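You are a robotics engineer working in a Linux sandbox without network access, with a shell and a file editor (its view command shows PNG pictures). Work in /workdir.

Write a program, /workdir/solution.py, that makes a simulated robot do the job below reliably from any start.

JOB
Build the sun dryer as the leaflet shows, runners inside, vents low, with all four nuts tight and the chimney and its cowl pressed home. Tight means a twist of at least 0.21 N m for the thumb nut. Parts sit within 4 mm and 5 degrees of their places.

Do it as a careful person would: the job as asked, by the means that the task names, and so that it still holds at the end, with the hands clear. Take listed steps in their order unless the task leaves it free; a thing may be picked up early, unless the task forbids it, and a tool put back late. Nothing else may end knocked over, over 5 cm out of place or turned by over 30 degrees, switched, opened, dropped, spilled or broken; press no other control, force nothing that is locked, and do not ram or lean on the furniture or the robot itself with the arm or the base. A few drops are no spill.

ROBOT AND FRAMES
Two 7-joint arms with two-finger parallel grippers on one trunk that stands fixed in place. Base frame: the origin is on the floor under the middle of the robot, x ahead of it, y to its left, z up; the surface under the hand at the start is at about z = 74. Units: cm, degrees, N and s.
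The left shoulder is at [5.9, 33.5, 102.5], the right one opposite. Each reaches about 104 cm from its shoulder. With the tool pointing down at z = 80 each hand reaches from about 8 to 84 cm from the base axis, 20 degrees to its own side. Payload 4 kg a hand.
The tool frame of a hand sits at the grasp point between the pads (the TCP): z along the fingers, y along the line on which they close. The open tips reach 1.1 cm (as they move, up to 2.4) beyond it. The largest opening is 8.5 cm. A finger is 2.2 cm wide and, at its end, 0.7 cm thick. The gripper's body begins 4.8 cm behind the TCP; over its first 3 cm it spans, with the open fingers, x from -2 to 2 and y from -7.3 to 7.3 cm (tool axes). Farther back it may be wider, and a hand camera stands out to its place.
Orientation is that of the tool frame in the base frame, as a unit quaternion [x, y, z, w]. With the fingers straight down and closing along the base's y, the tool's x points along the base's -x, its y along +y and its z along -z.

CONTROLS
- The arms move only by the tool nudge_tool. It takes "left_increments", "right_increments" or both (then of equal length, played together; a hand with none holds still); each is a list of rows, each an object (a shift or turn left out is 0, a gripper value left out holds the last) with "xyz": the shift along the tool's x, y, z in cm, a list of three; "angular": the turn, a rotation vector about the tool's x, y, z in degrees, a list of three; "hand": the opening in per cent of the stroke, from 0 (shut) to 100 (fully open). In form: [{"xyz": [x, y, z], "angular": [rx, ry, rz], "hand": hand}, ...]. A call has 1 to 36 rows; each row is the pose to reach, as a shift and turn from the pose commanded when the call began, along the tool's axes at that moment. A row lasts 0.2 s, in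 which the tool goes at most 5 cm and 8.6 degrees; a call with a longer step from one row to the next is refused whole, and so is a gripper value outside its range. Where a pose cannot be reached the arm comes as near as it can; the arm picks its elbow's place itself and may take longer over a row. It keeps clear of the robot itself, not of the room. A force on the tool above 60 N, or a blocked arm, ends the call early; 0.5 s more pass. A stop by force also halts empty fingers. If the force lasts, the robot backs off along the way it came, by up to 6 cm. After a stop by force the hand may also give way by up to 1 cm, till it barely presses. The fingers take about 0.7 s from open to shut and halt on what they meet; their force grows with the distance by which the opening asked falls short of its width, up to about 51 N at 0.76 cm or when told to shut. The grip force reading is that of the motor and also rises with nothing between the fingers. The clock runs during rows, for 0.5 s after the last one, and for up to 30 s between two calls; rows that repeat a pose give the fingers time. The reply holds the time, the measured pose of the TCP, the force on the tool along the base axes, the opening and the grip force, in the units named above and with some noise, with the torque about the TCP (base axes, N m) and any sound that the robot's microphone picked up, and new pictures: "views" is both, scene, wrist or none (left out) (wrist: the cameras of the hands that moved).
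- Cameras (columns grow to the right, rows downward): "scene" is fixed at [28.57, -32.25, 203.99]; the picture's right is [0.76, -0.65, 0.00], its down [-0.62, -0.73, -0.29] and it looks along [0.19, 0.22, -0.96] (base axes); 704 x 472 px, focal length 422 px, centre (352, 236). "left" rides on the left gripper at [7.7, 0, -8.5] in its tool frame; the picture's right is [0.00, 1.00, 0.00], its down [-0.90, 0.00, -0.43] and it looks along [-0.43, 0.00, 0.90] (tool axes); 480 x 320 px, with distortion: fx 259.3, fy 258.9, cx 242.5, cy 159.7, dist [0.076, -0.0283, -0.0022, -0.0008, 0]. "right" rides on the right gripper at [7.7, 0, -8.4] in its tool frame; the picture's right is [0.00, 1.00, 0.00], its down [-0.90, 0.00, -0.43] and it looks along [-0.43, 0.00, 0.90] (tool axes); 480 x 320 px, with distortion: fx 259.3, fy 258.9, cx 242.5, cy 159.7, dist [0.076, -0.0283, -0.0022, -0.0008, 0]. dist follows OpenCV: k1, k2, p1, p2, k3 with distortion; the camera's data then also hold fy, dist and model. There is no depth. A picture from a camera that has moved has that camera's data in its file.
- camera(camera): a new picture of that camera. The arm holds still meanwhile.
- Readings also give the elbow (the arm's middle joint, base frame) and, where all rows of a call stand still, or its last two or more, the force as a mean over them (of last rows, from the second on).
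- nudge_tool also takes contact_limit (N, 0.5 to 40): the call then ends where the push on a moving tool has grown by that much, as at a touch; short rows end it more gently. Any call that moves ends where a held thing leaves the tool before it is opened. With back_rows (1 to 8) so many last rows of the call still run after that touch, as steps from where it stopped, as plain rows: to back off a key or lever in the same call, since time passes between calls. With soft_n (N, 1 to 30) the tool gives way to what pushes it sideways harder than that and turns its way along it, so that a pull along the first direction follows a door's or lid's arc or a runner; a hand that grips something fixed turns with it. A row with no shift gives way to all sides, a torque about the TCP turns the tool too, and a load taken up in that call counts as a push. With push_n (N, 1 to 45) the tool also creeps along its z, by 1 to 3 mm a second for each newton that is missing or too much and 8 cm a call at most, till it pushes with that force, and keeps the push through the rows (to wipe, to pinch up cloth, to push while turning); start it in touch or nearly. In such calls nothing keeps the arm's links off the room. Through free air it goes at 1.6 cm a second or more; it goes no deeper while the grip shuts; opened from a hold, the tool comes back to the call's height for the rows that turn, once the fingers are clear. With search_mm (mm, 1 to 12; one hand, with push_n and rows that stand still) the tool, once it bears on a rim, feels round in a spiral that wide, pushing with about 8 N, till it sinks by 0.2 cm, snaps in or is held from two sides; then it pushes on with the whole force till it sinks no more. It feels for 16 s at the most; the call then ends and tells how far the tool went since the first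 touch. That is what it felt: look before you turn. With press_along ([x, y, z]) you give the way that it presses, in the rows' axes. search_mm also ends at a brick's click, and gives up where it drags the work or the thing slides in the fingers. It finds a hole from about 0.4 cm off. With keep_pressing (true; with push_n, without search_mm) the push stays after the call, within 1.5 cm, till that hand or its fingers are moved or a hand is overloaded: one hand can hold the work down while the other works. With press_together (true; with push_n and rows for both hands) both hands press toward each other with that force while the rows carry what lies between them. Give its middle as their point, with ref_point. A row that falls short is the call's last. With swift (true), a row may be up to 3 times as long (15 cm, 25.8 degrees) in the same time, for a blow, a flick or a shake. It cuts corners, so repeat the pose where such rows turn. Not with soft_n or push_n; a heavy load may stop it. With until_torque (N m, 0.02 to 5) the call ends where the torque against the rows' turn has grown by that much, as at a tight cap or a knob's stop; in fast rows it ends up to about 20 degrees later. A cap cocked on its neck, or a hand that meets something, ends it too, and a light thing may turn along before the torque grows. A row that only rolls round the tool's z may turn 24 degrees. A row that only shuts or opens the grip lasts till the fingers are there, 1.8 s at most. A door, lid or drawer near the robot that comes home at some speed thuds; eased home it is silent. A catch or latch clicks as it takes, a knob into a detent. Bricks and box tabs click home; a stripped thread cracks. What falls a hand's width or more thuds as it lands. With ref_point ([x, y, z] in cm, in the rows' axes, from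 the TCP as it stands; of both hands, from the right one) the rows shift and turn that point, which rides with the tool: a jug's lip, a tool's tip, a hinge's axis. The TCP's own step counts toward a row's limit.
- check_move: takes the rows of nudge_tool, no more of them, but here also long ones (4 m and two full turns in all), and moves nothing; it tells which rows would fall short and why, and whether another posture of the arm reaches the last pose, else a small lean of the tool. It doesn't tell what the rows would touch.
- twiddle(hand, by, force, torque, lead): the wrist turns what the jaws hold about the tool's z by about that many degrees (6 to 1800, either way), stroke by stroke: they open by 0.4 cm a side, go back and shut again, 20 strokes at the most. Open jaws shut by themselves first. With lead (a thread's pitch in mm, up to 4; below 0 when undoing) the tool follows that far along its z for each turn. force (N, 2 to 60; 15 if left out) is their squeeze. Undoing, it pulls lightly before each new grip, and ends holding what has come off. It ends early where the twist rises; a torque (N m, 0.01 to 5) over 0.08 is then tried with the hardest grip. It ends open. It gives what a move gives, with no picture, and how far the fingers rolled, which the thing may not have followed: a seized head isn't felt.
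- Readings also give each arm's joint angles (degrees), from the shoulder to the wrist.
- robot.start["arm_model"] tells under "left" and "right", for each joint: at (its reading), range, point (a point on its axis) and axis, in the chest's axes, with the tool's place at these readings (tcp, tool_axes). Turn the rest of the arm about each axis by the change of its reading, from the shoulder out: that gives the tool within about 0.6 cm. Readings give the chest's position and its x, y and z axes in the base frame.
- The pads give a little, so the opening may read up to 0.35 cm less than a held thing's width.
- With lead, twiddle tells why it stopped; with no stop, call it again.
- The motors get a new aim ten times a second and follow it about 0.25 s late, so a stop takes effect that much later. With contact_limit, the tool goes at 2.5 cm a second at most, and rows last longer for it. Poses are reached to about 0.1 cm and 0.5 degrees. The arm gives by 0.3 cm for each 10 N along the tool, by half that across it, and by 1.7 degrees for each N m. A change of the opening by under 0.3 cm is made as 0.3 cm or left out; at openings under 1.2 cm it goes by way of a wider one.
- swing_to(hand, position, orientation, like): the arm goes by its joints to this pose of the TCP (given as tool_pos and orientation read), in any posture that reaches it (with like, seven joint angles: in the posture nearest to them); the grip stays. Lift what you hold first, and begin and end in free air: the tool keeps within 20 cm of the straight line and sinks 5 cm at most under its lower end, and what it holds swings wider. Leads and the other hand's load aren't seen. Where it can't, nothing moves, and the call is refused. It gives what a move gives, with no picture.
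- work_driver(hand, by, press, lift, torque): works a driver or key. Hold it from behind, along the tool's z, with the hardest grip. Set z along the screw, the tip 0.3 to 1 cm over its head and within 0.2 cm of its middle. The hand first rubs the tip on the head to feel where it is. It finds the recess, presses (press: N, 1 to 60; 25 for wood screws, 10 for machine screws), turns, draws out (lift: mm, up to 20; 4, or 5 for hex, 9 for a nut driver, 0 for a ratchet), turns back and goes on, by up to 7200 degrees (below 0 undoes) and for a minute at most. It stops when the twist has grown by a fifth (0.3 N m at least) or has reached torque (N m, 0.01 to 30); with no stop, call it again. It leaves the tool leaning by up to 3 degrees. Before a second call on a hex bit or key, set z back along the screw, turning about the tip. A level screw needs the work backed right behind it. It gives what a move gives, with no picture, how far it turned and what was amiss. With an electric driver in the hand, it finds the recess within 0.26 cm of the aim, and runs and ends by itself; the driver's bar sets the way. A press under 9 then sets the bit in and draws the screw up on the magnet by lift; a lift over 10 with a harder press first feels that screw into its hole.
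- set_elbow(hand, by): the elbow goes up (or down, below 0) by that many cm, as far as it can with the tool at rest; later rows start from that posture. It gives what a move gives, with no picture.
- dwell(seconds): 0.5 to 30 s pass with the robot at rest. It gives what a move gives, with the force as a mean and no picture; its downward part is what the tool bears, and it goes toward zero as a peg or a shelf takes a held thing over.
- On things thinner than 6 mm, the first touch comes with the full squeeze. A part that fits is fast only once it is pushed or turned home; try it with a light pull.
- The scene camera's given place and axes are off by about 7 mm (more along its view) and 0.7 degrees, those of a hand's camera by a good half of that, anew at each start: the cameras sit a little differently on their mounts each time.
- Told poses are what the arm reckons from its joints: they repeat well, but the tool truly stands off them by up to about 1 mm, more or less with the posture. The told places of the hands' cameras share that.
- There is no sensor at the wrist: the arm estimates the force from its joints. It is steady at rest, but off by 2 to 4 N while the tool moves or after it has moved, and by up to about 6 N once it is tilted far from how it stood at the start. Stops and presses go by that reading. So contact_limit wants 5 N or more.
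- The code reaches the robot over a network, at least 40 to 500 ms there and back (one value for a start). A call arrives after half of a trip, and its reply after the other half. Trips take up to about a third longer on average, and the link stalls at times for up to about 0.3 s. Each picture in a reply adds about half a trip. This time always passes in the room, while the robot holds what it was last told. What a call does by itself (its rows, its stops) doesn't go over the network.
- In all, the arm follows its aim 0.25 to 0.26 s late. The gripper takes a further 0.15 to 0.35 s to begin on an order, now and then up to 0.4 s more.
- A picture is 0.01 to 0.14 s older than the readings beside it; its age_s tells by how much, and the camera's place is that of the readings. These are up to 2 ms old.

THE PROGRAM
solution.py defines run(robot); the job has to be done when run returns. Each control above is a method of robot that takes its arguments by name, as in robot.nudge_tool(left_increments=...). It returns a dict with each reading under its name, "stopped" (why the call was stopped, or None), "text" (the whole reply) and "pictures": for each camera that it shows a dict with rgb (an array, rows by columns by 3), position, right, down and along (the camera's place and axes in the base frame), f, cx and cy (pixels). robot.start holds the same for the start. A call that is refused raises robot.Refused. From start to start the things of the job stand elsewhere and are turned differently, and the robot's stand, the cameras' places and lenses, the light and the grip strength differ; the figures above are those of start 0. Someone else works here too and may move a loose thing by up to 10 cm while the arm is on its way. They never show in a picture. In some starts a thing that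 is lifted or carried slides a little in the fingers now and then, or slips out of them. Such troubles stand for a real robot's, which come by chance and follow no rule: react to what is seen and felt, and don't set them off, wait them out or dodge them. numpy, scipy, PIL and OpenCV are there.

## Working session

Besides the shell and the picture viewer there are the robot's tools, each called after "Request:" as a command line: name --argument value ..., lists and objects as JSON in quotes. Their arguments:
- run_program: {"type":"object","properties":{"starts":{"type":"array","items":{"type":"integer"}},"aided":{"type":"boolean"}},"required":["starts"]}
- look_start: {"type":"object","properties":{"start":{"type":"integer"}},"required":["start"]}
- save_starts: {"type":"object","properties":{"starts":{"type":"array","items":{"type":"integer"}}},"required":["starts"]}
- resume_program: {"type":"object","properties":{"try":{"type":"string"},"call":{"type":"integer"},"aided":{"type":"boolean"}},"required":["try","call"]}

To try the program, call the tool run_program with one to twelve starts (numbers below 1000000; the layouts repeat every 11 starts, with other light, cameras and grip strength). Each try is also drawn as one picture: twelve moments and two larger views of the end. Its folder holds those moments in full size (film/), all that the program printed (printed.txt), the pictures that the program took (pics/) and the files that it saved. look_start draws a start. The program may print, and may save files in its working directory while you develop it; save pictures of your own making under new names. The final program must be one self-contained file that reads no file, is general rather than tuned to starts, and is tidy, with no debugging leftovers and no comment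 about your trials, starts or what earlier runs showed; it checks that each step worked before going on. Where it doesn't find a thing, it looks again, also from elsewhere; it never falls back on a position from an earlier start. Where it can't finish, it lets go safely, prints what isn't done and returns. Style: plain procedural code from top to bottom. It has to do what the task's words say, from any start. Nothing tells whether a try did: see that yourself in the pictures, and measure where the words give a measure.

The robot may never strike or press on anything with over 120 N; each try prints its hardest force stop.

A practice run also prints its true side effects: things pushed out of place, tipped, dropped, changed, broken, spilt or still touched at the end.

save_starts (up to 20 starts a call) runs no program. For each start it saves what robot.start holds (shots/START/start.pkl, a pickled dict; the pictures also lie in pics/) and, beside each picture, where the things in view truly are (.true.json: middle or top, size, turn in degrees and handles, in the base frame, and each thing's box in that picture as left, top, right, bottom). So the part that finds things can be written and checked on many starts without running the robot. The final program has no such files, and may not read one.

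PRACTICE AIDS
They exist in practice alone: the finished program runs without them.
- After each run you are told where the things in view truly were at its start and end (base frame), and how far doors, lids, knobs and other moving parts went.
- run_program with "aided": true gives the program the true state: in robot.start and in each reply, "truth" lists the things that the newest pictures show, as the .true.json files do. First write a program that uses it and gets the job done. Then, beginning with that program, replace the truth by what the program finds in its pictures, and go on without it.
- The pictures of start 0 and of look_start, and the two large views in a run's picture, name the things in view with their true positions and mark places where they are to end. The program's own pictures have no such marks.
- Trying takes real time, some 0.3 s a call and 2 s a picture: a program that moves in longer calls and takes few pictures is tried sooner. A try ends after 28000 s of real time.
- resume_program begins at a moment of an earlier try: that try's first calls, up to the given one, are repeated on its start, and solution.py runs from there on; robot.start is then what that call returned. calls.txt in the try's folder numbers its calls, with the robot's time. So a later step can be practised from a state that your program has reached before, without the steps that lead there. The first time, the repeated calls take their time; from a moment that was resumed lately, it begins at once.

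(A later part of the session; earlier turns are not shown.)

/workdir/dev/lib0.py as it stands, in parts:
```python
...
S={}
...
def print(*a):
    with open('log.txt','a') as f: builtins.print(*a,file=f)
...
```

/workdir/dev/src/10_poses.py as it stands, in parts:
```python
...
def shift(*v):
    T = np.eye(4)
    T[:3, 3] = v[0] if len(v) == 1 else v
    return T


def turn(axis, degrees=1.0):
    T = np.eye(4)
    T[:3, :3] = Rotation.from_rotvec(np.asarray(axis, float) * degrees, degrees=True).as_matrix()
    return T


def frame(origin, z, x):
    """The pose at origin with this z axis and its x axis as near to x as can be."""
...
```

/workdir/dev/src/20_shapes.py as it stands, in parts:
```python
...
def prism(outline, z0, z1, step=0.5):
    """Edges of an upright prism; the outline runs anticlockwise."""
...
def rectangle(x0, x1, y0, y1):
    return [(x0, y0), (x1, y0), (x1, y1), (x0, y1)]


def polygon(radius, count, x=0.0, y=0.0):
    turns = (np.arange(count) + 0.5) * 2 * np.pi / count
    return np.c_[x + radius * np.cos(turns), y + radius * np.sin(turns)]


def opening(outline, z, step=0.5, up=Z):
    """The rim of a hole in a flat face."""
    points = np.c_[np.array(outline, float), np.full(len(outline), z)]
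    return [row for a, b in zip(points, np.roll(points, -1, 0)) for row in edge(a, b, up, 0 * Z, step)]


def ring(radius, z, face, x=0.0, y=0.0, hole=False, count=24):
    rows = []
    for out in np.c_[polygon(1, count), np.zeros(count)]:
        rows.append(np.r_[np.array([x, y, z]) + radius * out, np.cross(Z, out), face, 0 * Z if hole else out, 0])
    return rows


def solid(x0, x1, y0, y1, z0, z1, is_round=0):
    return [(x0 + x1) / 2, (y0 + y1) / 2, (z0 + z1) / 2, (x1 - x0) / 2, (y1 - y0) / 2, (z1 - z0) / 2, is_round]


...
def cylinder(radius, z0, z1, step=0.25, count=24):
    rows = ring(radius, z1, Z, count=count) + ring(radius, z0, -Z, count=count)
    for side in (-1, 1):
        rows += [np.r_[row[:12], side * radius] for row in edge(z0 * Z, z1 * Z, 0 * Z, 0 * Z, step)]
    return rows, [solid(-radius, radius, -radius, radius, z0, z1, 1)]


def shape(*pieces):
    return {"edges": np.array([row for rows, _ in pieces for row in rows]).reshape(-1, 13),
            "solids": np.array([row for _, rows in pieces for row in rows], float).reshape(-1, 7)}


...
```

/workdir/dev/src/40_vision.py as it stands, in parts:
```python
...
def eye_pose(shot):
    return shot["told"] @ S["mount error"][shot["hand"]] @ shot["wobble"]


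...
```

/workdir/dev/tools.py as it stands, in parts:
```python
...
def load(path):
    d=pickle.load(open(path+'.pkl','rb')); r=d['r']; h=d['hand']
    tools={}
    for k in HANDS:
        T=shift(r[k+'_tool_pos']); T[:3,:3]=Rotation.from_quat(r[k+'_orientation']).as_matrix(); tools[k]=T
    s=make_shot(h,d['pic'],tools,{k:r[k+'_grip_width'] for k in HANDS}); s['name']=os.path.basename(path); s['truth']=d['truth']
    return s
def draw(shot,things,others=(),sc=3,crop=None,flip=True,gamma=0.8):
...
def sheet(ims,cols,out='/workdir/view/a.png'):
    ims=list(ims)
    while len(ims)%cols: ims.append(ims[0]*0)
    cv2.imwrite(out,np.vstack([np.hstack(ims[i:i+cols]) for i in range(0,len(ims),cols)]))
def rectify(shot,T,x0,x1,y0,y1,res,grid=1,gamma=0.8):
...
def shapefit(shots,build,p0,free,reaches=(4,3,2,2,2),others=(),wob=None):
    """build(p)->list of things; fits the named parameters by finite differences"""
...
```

View /workdir/view/a.png

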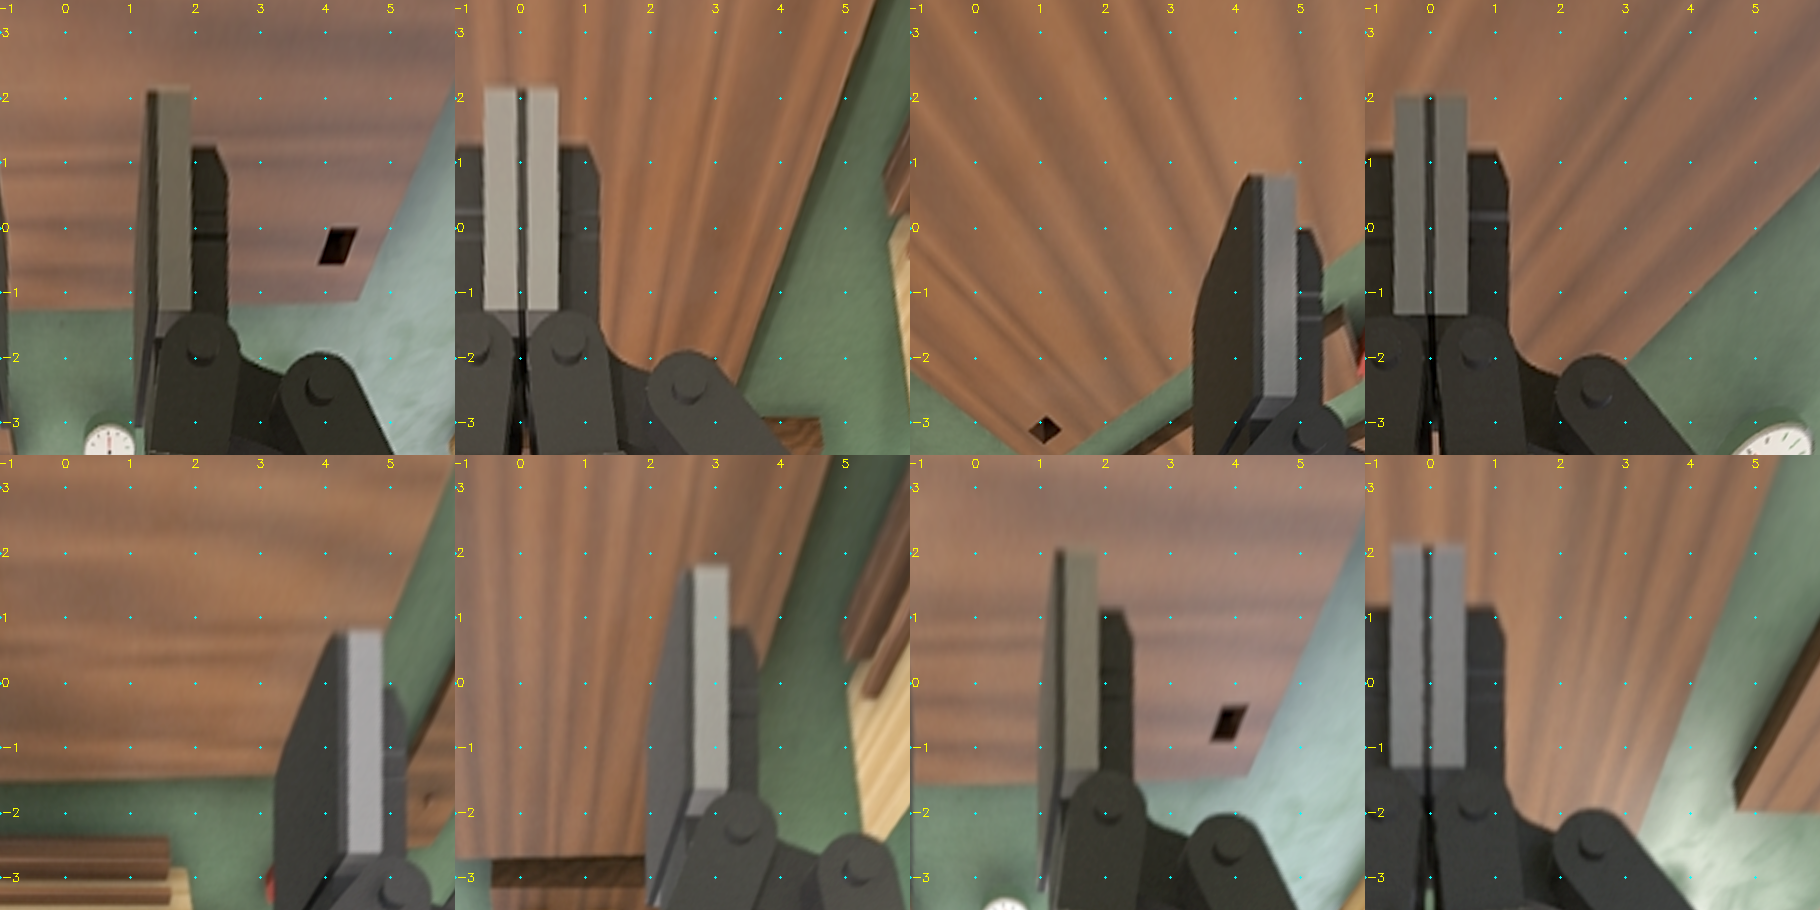

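```bash
cd /workdir
cat > dev/t.py <<'EOF'
exec(open('/workdir/dev/tools.py').read())
D='/workdir/runs/006_start1/'
S['mount error']=pickle.load(open(D+'mount.pk','rb'))
L=lambda n:load(D+n)
def side(s,c,rng=(-3.5,3.5,0,5)):
    e=eye_pose(s)[:3,3]-c; e[2]=0
    return frame(np.array(c,float),e,np.cross(Z,e))
ims=[rectify(L('post0'),shift(51.9,-29.0,87.4)@turn(Z,-90),-3,3,-3,3,75),
rectify(L('post1'),shift(57.1,-29.1,87.4)@turn(Z,-90),-3,3,-3,3,75),
rectify(L('post2'),side(L('post2'),[57.1,-29.1,87.4]),-3,3,-2,4,75),
rectify(L('post1'),shift(59.7,-29.1,76.4)@turn(Z,-90),-15,15,-15,15,15,2),
rectify(L('scr0'),shift(38.5,-50.2,76.8)@turn(Z,-86),-15,15,-15,15,15,2),
rectify(L('lid0'),shift(38.6,35.1,75.2)@turn(Z,-86),-15,15,-15,15,15,2),
rectify(L('plate0'),shift(65.3,30.4,74.2)@turn(Z,-177),-15,15,-15,15,15,2),
rectify(L('wall0'),frame(np.array([67.7,-8.4,74]),-X,-Y),-10,10,-4,16,22.5,2),
]
sheet([cv2.resize(i,(450,450)) for i in ims],4)
sheet([draw(L(n),[],sc=3)[200:800,420:1020] for n in 'cowl0 cowl1 cowl3 ther1 ther3 nut1'.split()],3,'/workdir/view/b.png')
EOF
python3 dev/t.py
```

```text
(no output)
```

View /workdir/view/a.png

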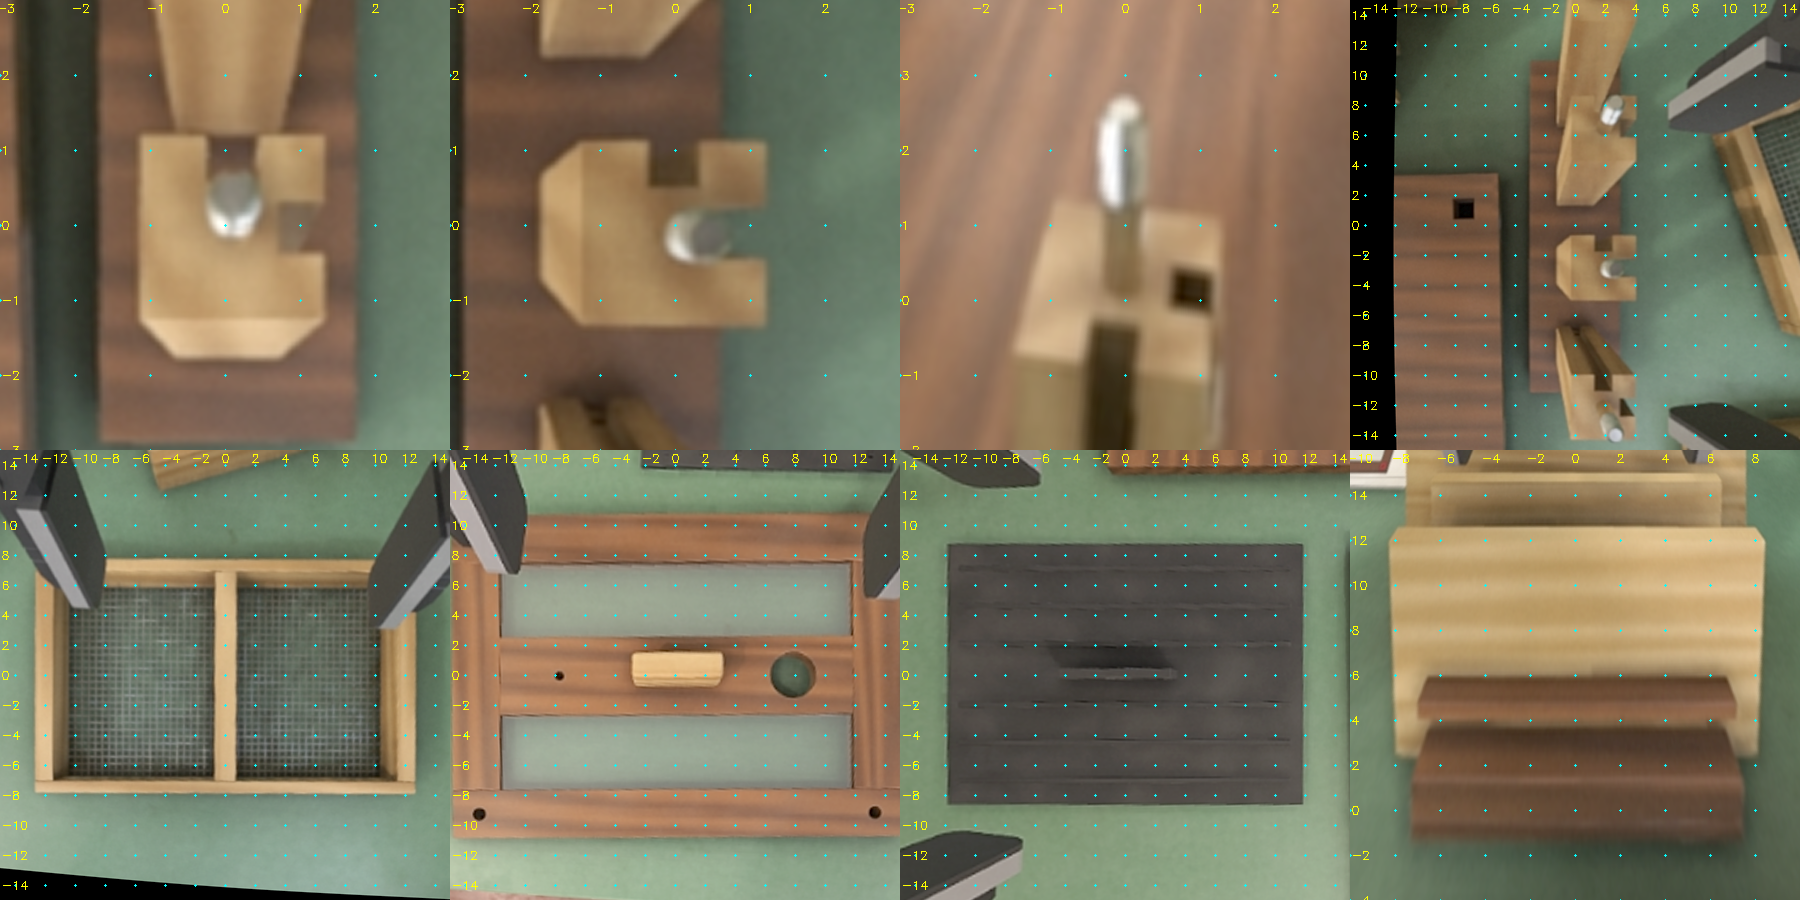

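View /workdir/view/b.png

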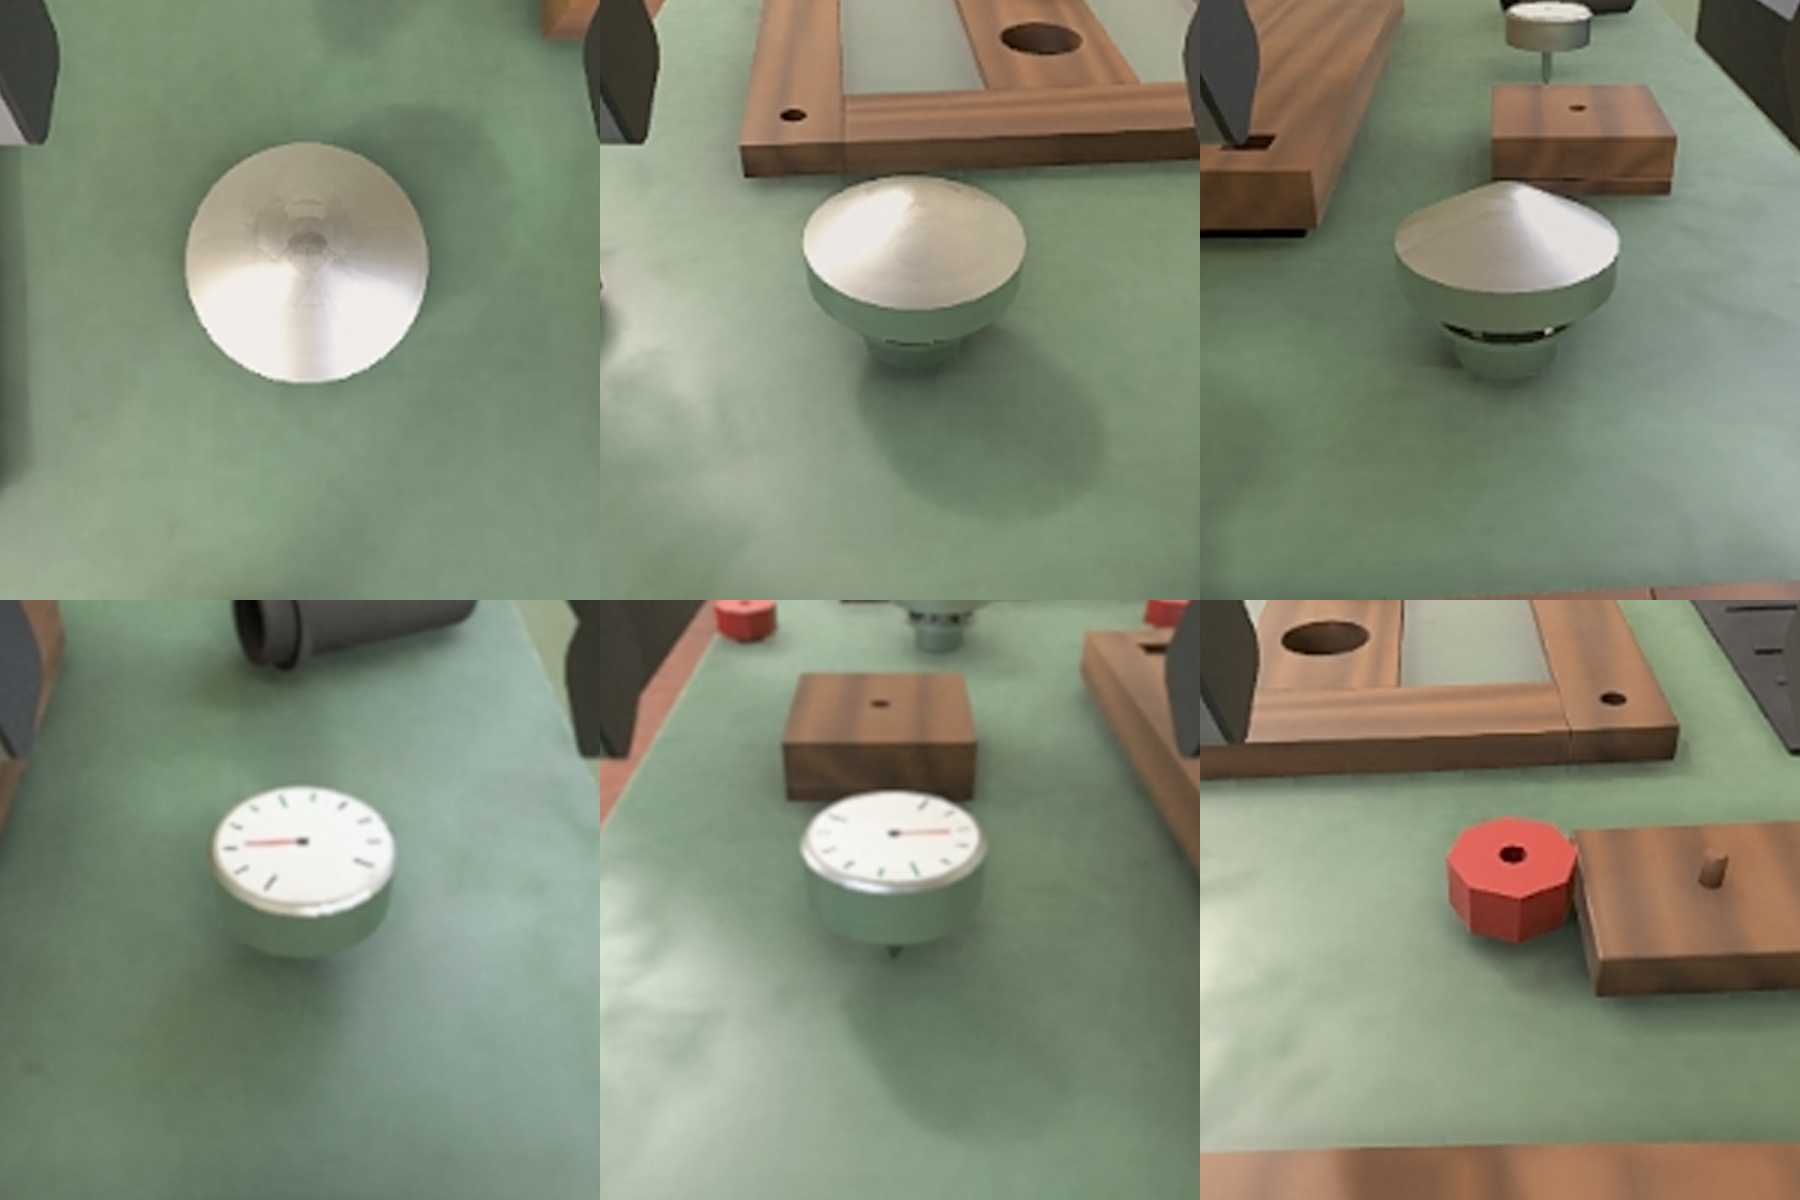

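```bash
cd /workdir; cat > dev/meas.py <<'EOF'
exec(open('/workdir/dev/tools.py').read())
D='/workdir/runs/006_start1/'
S['mount error']=pickle.load(open(D+'mount.pk','rb'))
L=lambda *ns:[load(D+n) for n in ns]
_edge=edge
def edge(a,b,n1,n2,step=0.5):   # count must not flip with tiny changes
    a,b=np.array(a,float),np.array(b,float); length=np.linalg.norm(b-a)
    count=max(2,int(round(length,2)/step+0.013))
    return [np.r_[a+(b-a)*(i+1)/(count+1),(b-a)/length,n1,n2,0] for i in range(count)]
def PO(p,i=''): return shift(p['x'+i],p['y'+i],0)@turn(Z,p.get('a'+i,0))
ims=[]
def run(name,shots,build,p,fixed=(),show=1,sc=3,reaches=(5,4,3,2,2)):
    if len(sys.argv)>1 and name not in sys.argv[1:]: return
    print(name); p=shapefit(shots,build,p,[k for k in p if k not in fixed],reaches)
    ims.append(draw(shots[show],build(p),sc=sc,crop=(600,450)))
def posts(p):
    a,g,d=p['h'],p['g'],p['d']
    out=[(-a,-a),(a,-a),(a,-g),(d,-g),(d,g),(a,g),(a,a),(g,a),(g,d),(-g,d),(-g,a),(-a,a)]
    sh=shape((prism(out,p['z0'],p['z1'],0.4),[solid(-a,a,-a,a,p['z0'],p['z1'])]),cylinder(p['r'],p['z1'],p['z2']))
    return [{'shape':sh,'pose':PO(p,str(i))} for i in range(4)]+[{'shape':shape(box(-p['w'],p['w'],-p['l'],p['l'],74,p['z0'])),'pose':PO(p)}]
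p=dict(h=1.22,g=0.35,d=0.6,z0=76.4,z1=87.4,z2=89.8,r=0.28,w=3,l=11,x=59.7,y=-29.1,a=-90)
for i in range(4): p.update({f'x{i}':51.9+5.2*i,f'y{i}':-29.08,f'a{i}':-90})
run('post',L('post0','post1','post2','post3','post4'),posts,p,show=2,sc=2.5)
def screen(p):
    l,w,h=p['l'],p['w'],p['h']
    pcs=[(prism(rectangle(-l,l,-w,w),74,h),[])]
    for s in(-1,1):
        x0,x1=sorted((s*p['b'],s*p['li'])); pcs.append((opening(rectangle(x0,x1,-p['wi'],p['wi']),h),[]))
    return [{'shape':shape(*pcs),'pose':PO(p)}]
run('screen',L('scr0','scr1','scr2'),screen,dict(l=12.7,w=7.8,h=76.8,b=0.7,li=11.5,wi=7,x=38.5,y=-50.2,a=-86),sc=1.7)
def lid(p):
    h=p['h']; pcs=[box(-p['l'],p['l'],-p['w'],p['w'],74,h),box(-p['hl'],p['hl'],-p['hw'],p['hw'],h,p['hh'])]
    for s in(-1,1):
        y0,y1=sorted((s*p['b'],s*p['wi'])); pcs.append((opening(rectangle(-p['li'],p['li'],y0,y1),h),[]))
        for t in(-1,1): pcs.append((ring(p['r'],h,Z,s*p['hx'],t*p['hy'],True,12),[]))
    pcs+=[(ring(p['cr'],h,Z,p['cx'],0,True),[]),(ring(p['tr'],h,Z,p['tx'],0,True,12),[])]
    return [{'shape':shape(*pcs),'pose':PO(p)}]
run('lid',L('lid0','lid1','lid2','nut1','cowl1'),lid,dict(l=15,w=10.8,h=75.2,hl=2.8,hw=0.7,hh=77.8,b=2.6,wi=7.6,li=11.7,r=.4,hx=13.2,hy=9.2,cr=1.5,cx=7.8,tr=.3,tx=-7.8,x=38.6,y=35.1,a=-86),sc=1.7)
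def plate(p):
    return [{'shape':shape(box(-p['l'],p['l'],-p['w'],p['w'],74,p['h']),box(-p['hl'],p['hl'],-p['hw'],p['hw'],p['h'],p['hh'])),'pose':PO(p)}]
run('plate',L('plate0','plate1','plate2','plate3'),plate,dict(l=11.85,w=8.7,h=74.2,hl=3.5,hw=0.3,hh=76.8,x=65.3,y=30.4,a=-177),sc=2,show=3)
def walls(p):
    e=shape(box(-p['el'],p['el'],-p['t'],p['t'],0,p['h']),box(-p['rl'],p['rl'],p['t'],p['rt'],p['r0'],p['r1']))
    v=shape(box(-p['vl'],p['vl'],-p['t'],p['t'],0,p['h']))
    th=[{'shape':e if i<2 else v,'pose':PO(p,str(i))@shift(0,0,74.8)@turn(X,p[f'l{i}'])} for i in range(4)]
    return th+[{'shape':shape(box(p['k0'],p['k1'],-p['kl'],p['kl'],74,p['kh'])),'pose':shift(0,-8.4,0)}]
p=dict(el=8.5,vl=12.5,t=.3,h=11,rl=6.8,rt=1.1,r0=3.6,r1=4.4,k0=67.3,k1=81,kl=6.5,kh=77)
for i,x in enumerate((68.7,72.1,75.5,78.9)): p.update({f'x{i}':x,f'y{i}':-8.4,f'a{i}':90,f'l{i}':-3 if i<2 else 0})
run('wall',L('wall0','wall1','wall2','right_base0','right_base1','right_base3','left_base1','left_base3','left_base4'),walls,p,show=2,sc=2,reaches=(8,6,5,4,3,2,2))
def chim(p):
    sh=shape(cylinder(p['r'],p['c'],p['top']),cylinder(p['rc'],0,p['c']),cylinder(p['rs'],p['s'],0),(ring(p['ri'],p['s'],-Z,hole=True),[]))
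    return [{'shape':sh,'pose':PO(p)@shift(0,0,p['z'])@turn(Y,p['e'])}]
s=L('chim0')[0]
sheet([rectify(s,shift(29.5,-26,75.6),-6,6,-6,6,50)],1,'/workdir/view/b.png')
run('chim',L('chim0','chim1','chim2','chim3'),chim,dict(r=1.55,c=.4,top=7,rc=1.85,rs=1.5,s=-1.1,ri=1.1,x=32.3,y=-24.6,a=-155,z=75.85,e=92),show=1,sc=4,reaches=(12,12,8,8,5,4,3,2,2))
run('cowl',L('cowl0','cowl1','cowl2','cowl3'),lambda p:[{'shape':shape((ring(p['r'],p['z'],Z,hole=True),[])),'pose':PO(p)}],dict(r=2.5,z=77.5,x=34,y=12),show=3,sc=4,reaches=(15,15,8,8,5,3,2))
run('ther',L('ther0','ther1','ther2','ther3'),lambda p:[{'shape':shape((ring(p['r'],p['z'],Z,hole=True),[])),'pose':PO(p)}],dict(r=2,z=77.3,x=32,y=-10.5),show=3,sc=4)
run('nut',L('nut0','nut1','nut2','nut3'),lambda p:[{'shape':shape((prism(polygon(p['r'],8),p['z0'],p['z'],0.3)+ring(p['ri'],p['z'],Z,hole=True,count=12),[solid(-1.3,1.3,-1.3,1.3,74.4,75.6,1)])),'pose':PO(p)}],dict(r=1.45,z=75.7,z0=74.4,ri=.3,x=45.6,y=14.2,a=140+22.5),show=1,sc=6)
sheet(ims,3)
EOF
time python3 dev/meas.py
```

```text
post
h=1.208(0.001)  g=0.327(0.003)  d=0.595(0.008)  z0=76.616(0.011)  z1=87.595(0.006)  z2=89.772(0.007)  r=0.264(0.002)  w=2.995(0.003)  l=10.990(0.007)  x=59.635(0.006)  y=-29.062(0.003)  a=-90.026(0.029)  x0=51.833(0.003)  y0=-29.025(0.003)  a0=-89.785(0.157)  x1=57.036(0.003)  y1=-29.065(0.003)  a1=-88.702(0.145)  x2=62.230(0.003)  y2=-29.076(0.003)  a2=-89.149(0.161)  x3=67.430(0.003)  y3=-29.079(0.003)  a3=-89.238(0.164) | med 0.223
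screen
l=12.682(0.005)  w=7.793(0.003)  h=76.767(0.005)  b=0.707(0.004)  li=11.490(0.004)  wi=7.010(0.003)  x=38.430(0.002)  y=-50.174(0.003)  a=-86.137(0.016) | med 0.22
lid
l=14.971(0.005)  w=10.796(0.003)  h=75.179(0.003)  hl=2.745(0.012)  hw=0.768(0.006)  hh=77.631(0.019)  b=2.586(0.003)  wi=7.630(0.003)  li=11.811(0.004)  r=0.409(0.004)  hx=13.195(0.006)  hy=9.212(0.006)  cr=1.520(0.005)  cx=7.798(0.008)  tr=0.281(0.008)  tx=-7.795(0.012)  x=38.651(0.002)  y=35.056(0.003)  a=-85.814(0.010) | med 0.188
plate
l=11.869(0.004)  w=8.712(0.003)  h=74.202(0.006)  hl=3.451(0.014)  hw=0.286(0.006)  hh=76.772(0.014)  x=65.334(0.003)  y=30.343(0.002)  a=-177.056(0.020) | med 0.141
wall
el=8.525(0.003)  vl=12.524(0.006)  t=0.316(0.002)  h=10.941(0.004)  rl=6.992(0.009)  rt=1.021(0.006)  r0=3.218(0.019)  r1=4.350(0.009)  k0=67.055(0.004)  k1=81.000(0.400)  kl=6.979(0.011)  kh=77.687(0.016)  x0=68.729(0.008)  y0=-8.468(0.003)  a0=90.115(0.022)  l0=-2.614(0.048)  x1=72.065(0.017)  y1=-8.468(0.006)  a1=90.090(0.030)  l1=-2.191(0.092)  x2=75.599(0.008)  y2=-8.456(0.006)  a2=90.037(0.025)  l2=-0.279(0.051)  x3=78.990(0.032)  y3=-8.440(0.008)  a3=90.030(0.033)  l3=-0.248(0.174) | med 0.18
chim
r=1.593(0.004)  c=0.024(0.012)  top=7.494(0.013)  rc=1.878(0.007)  rs=1.514(0.007)  s=-0.995(0.009)  ri=1.526(0.012)  x=32.646(0.008)  y=-23.795(0.006)  a=-152.768(0.074)  z=75.875(0.006)  e=92.127(0.082) | med 0.361
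cowl
r=2.394(0.004)  z=77.091(0.006)  x=34.137(0.005)  y=12.154(0.005) | med 0.137
ther
r=1.948(0.006)  z=77.250(0.010)  x=31.888(0.008)  y=-10.445(0.009) | med 0.696
nut
r=1.461(0.004)  z=75.688(0.005)  z0=74.390(0.012)  ri=0.294(0.005)  x=45.572(0.004)  y=14.219(0.004)  a=162.152(0.313) | med 0.168
real	0m45.240s
user	0m46.298s
sys	0m0.360s
```

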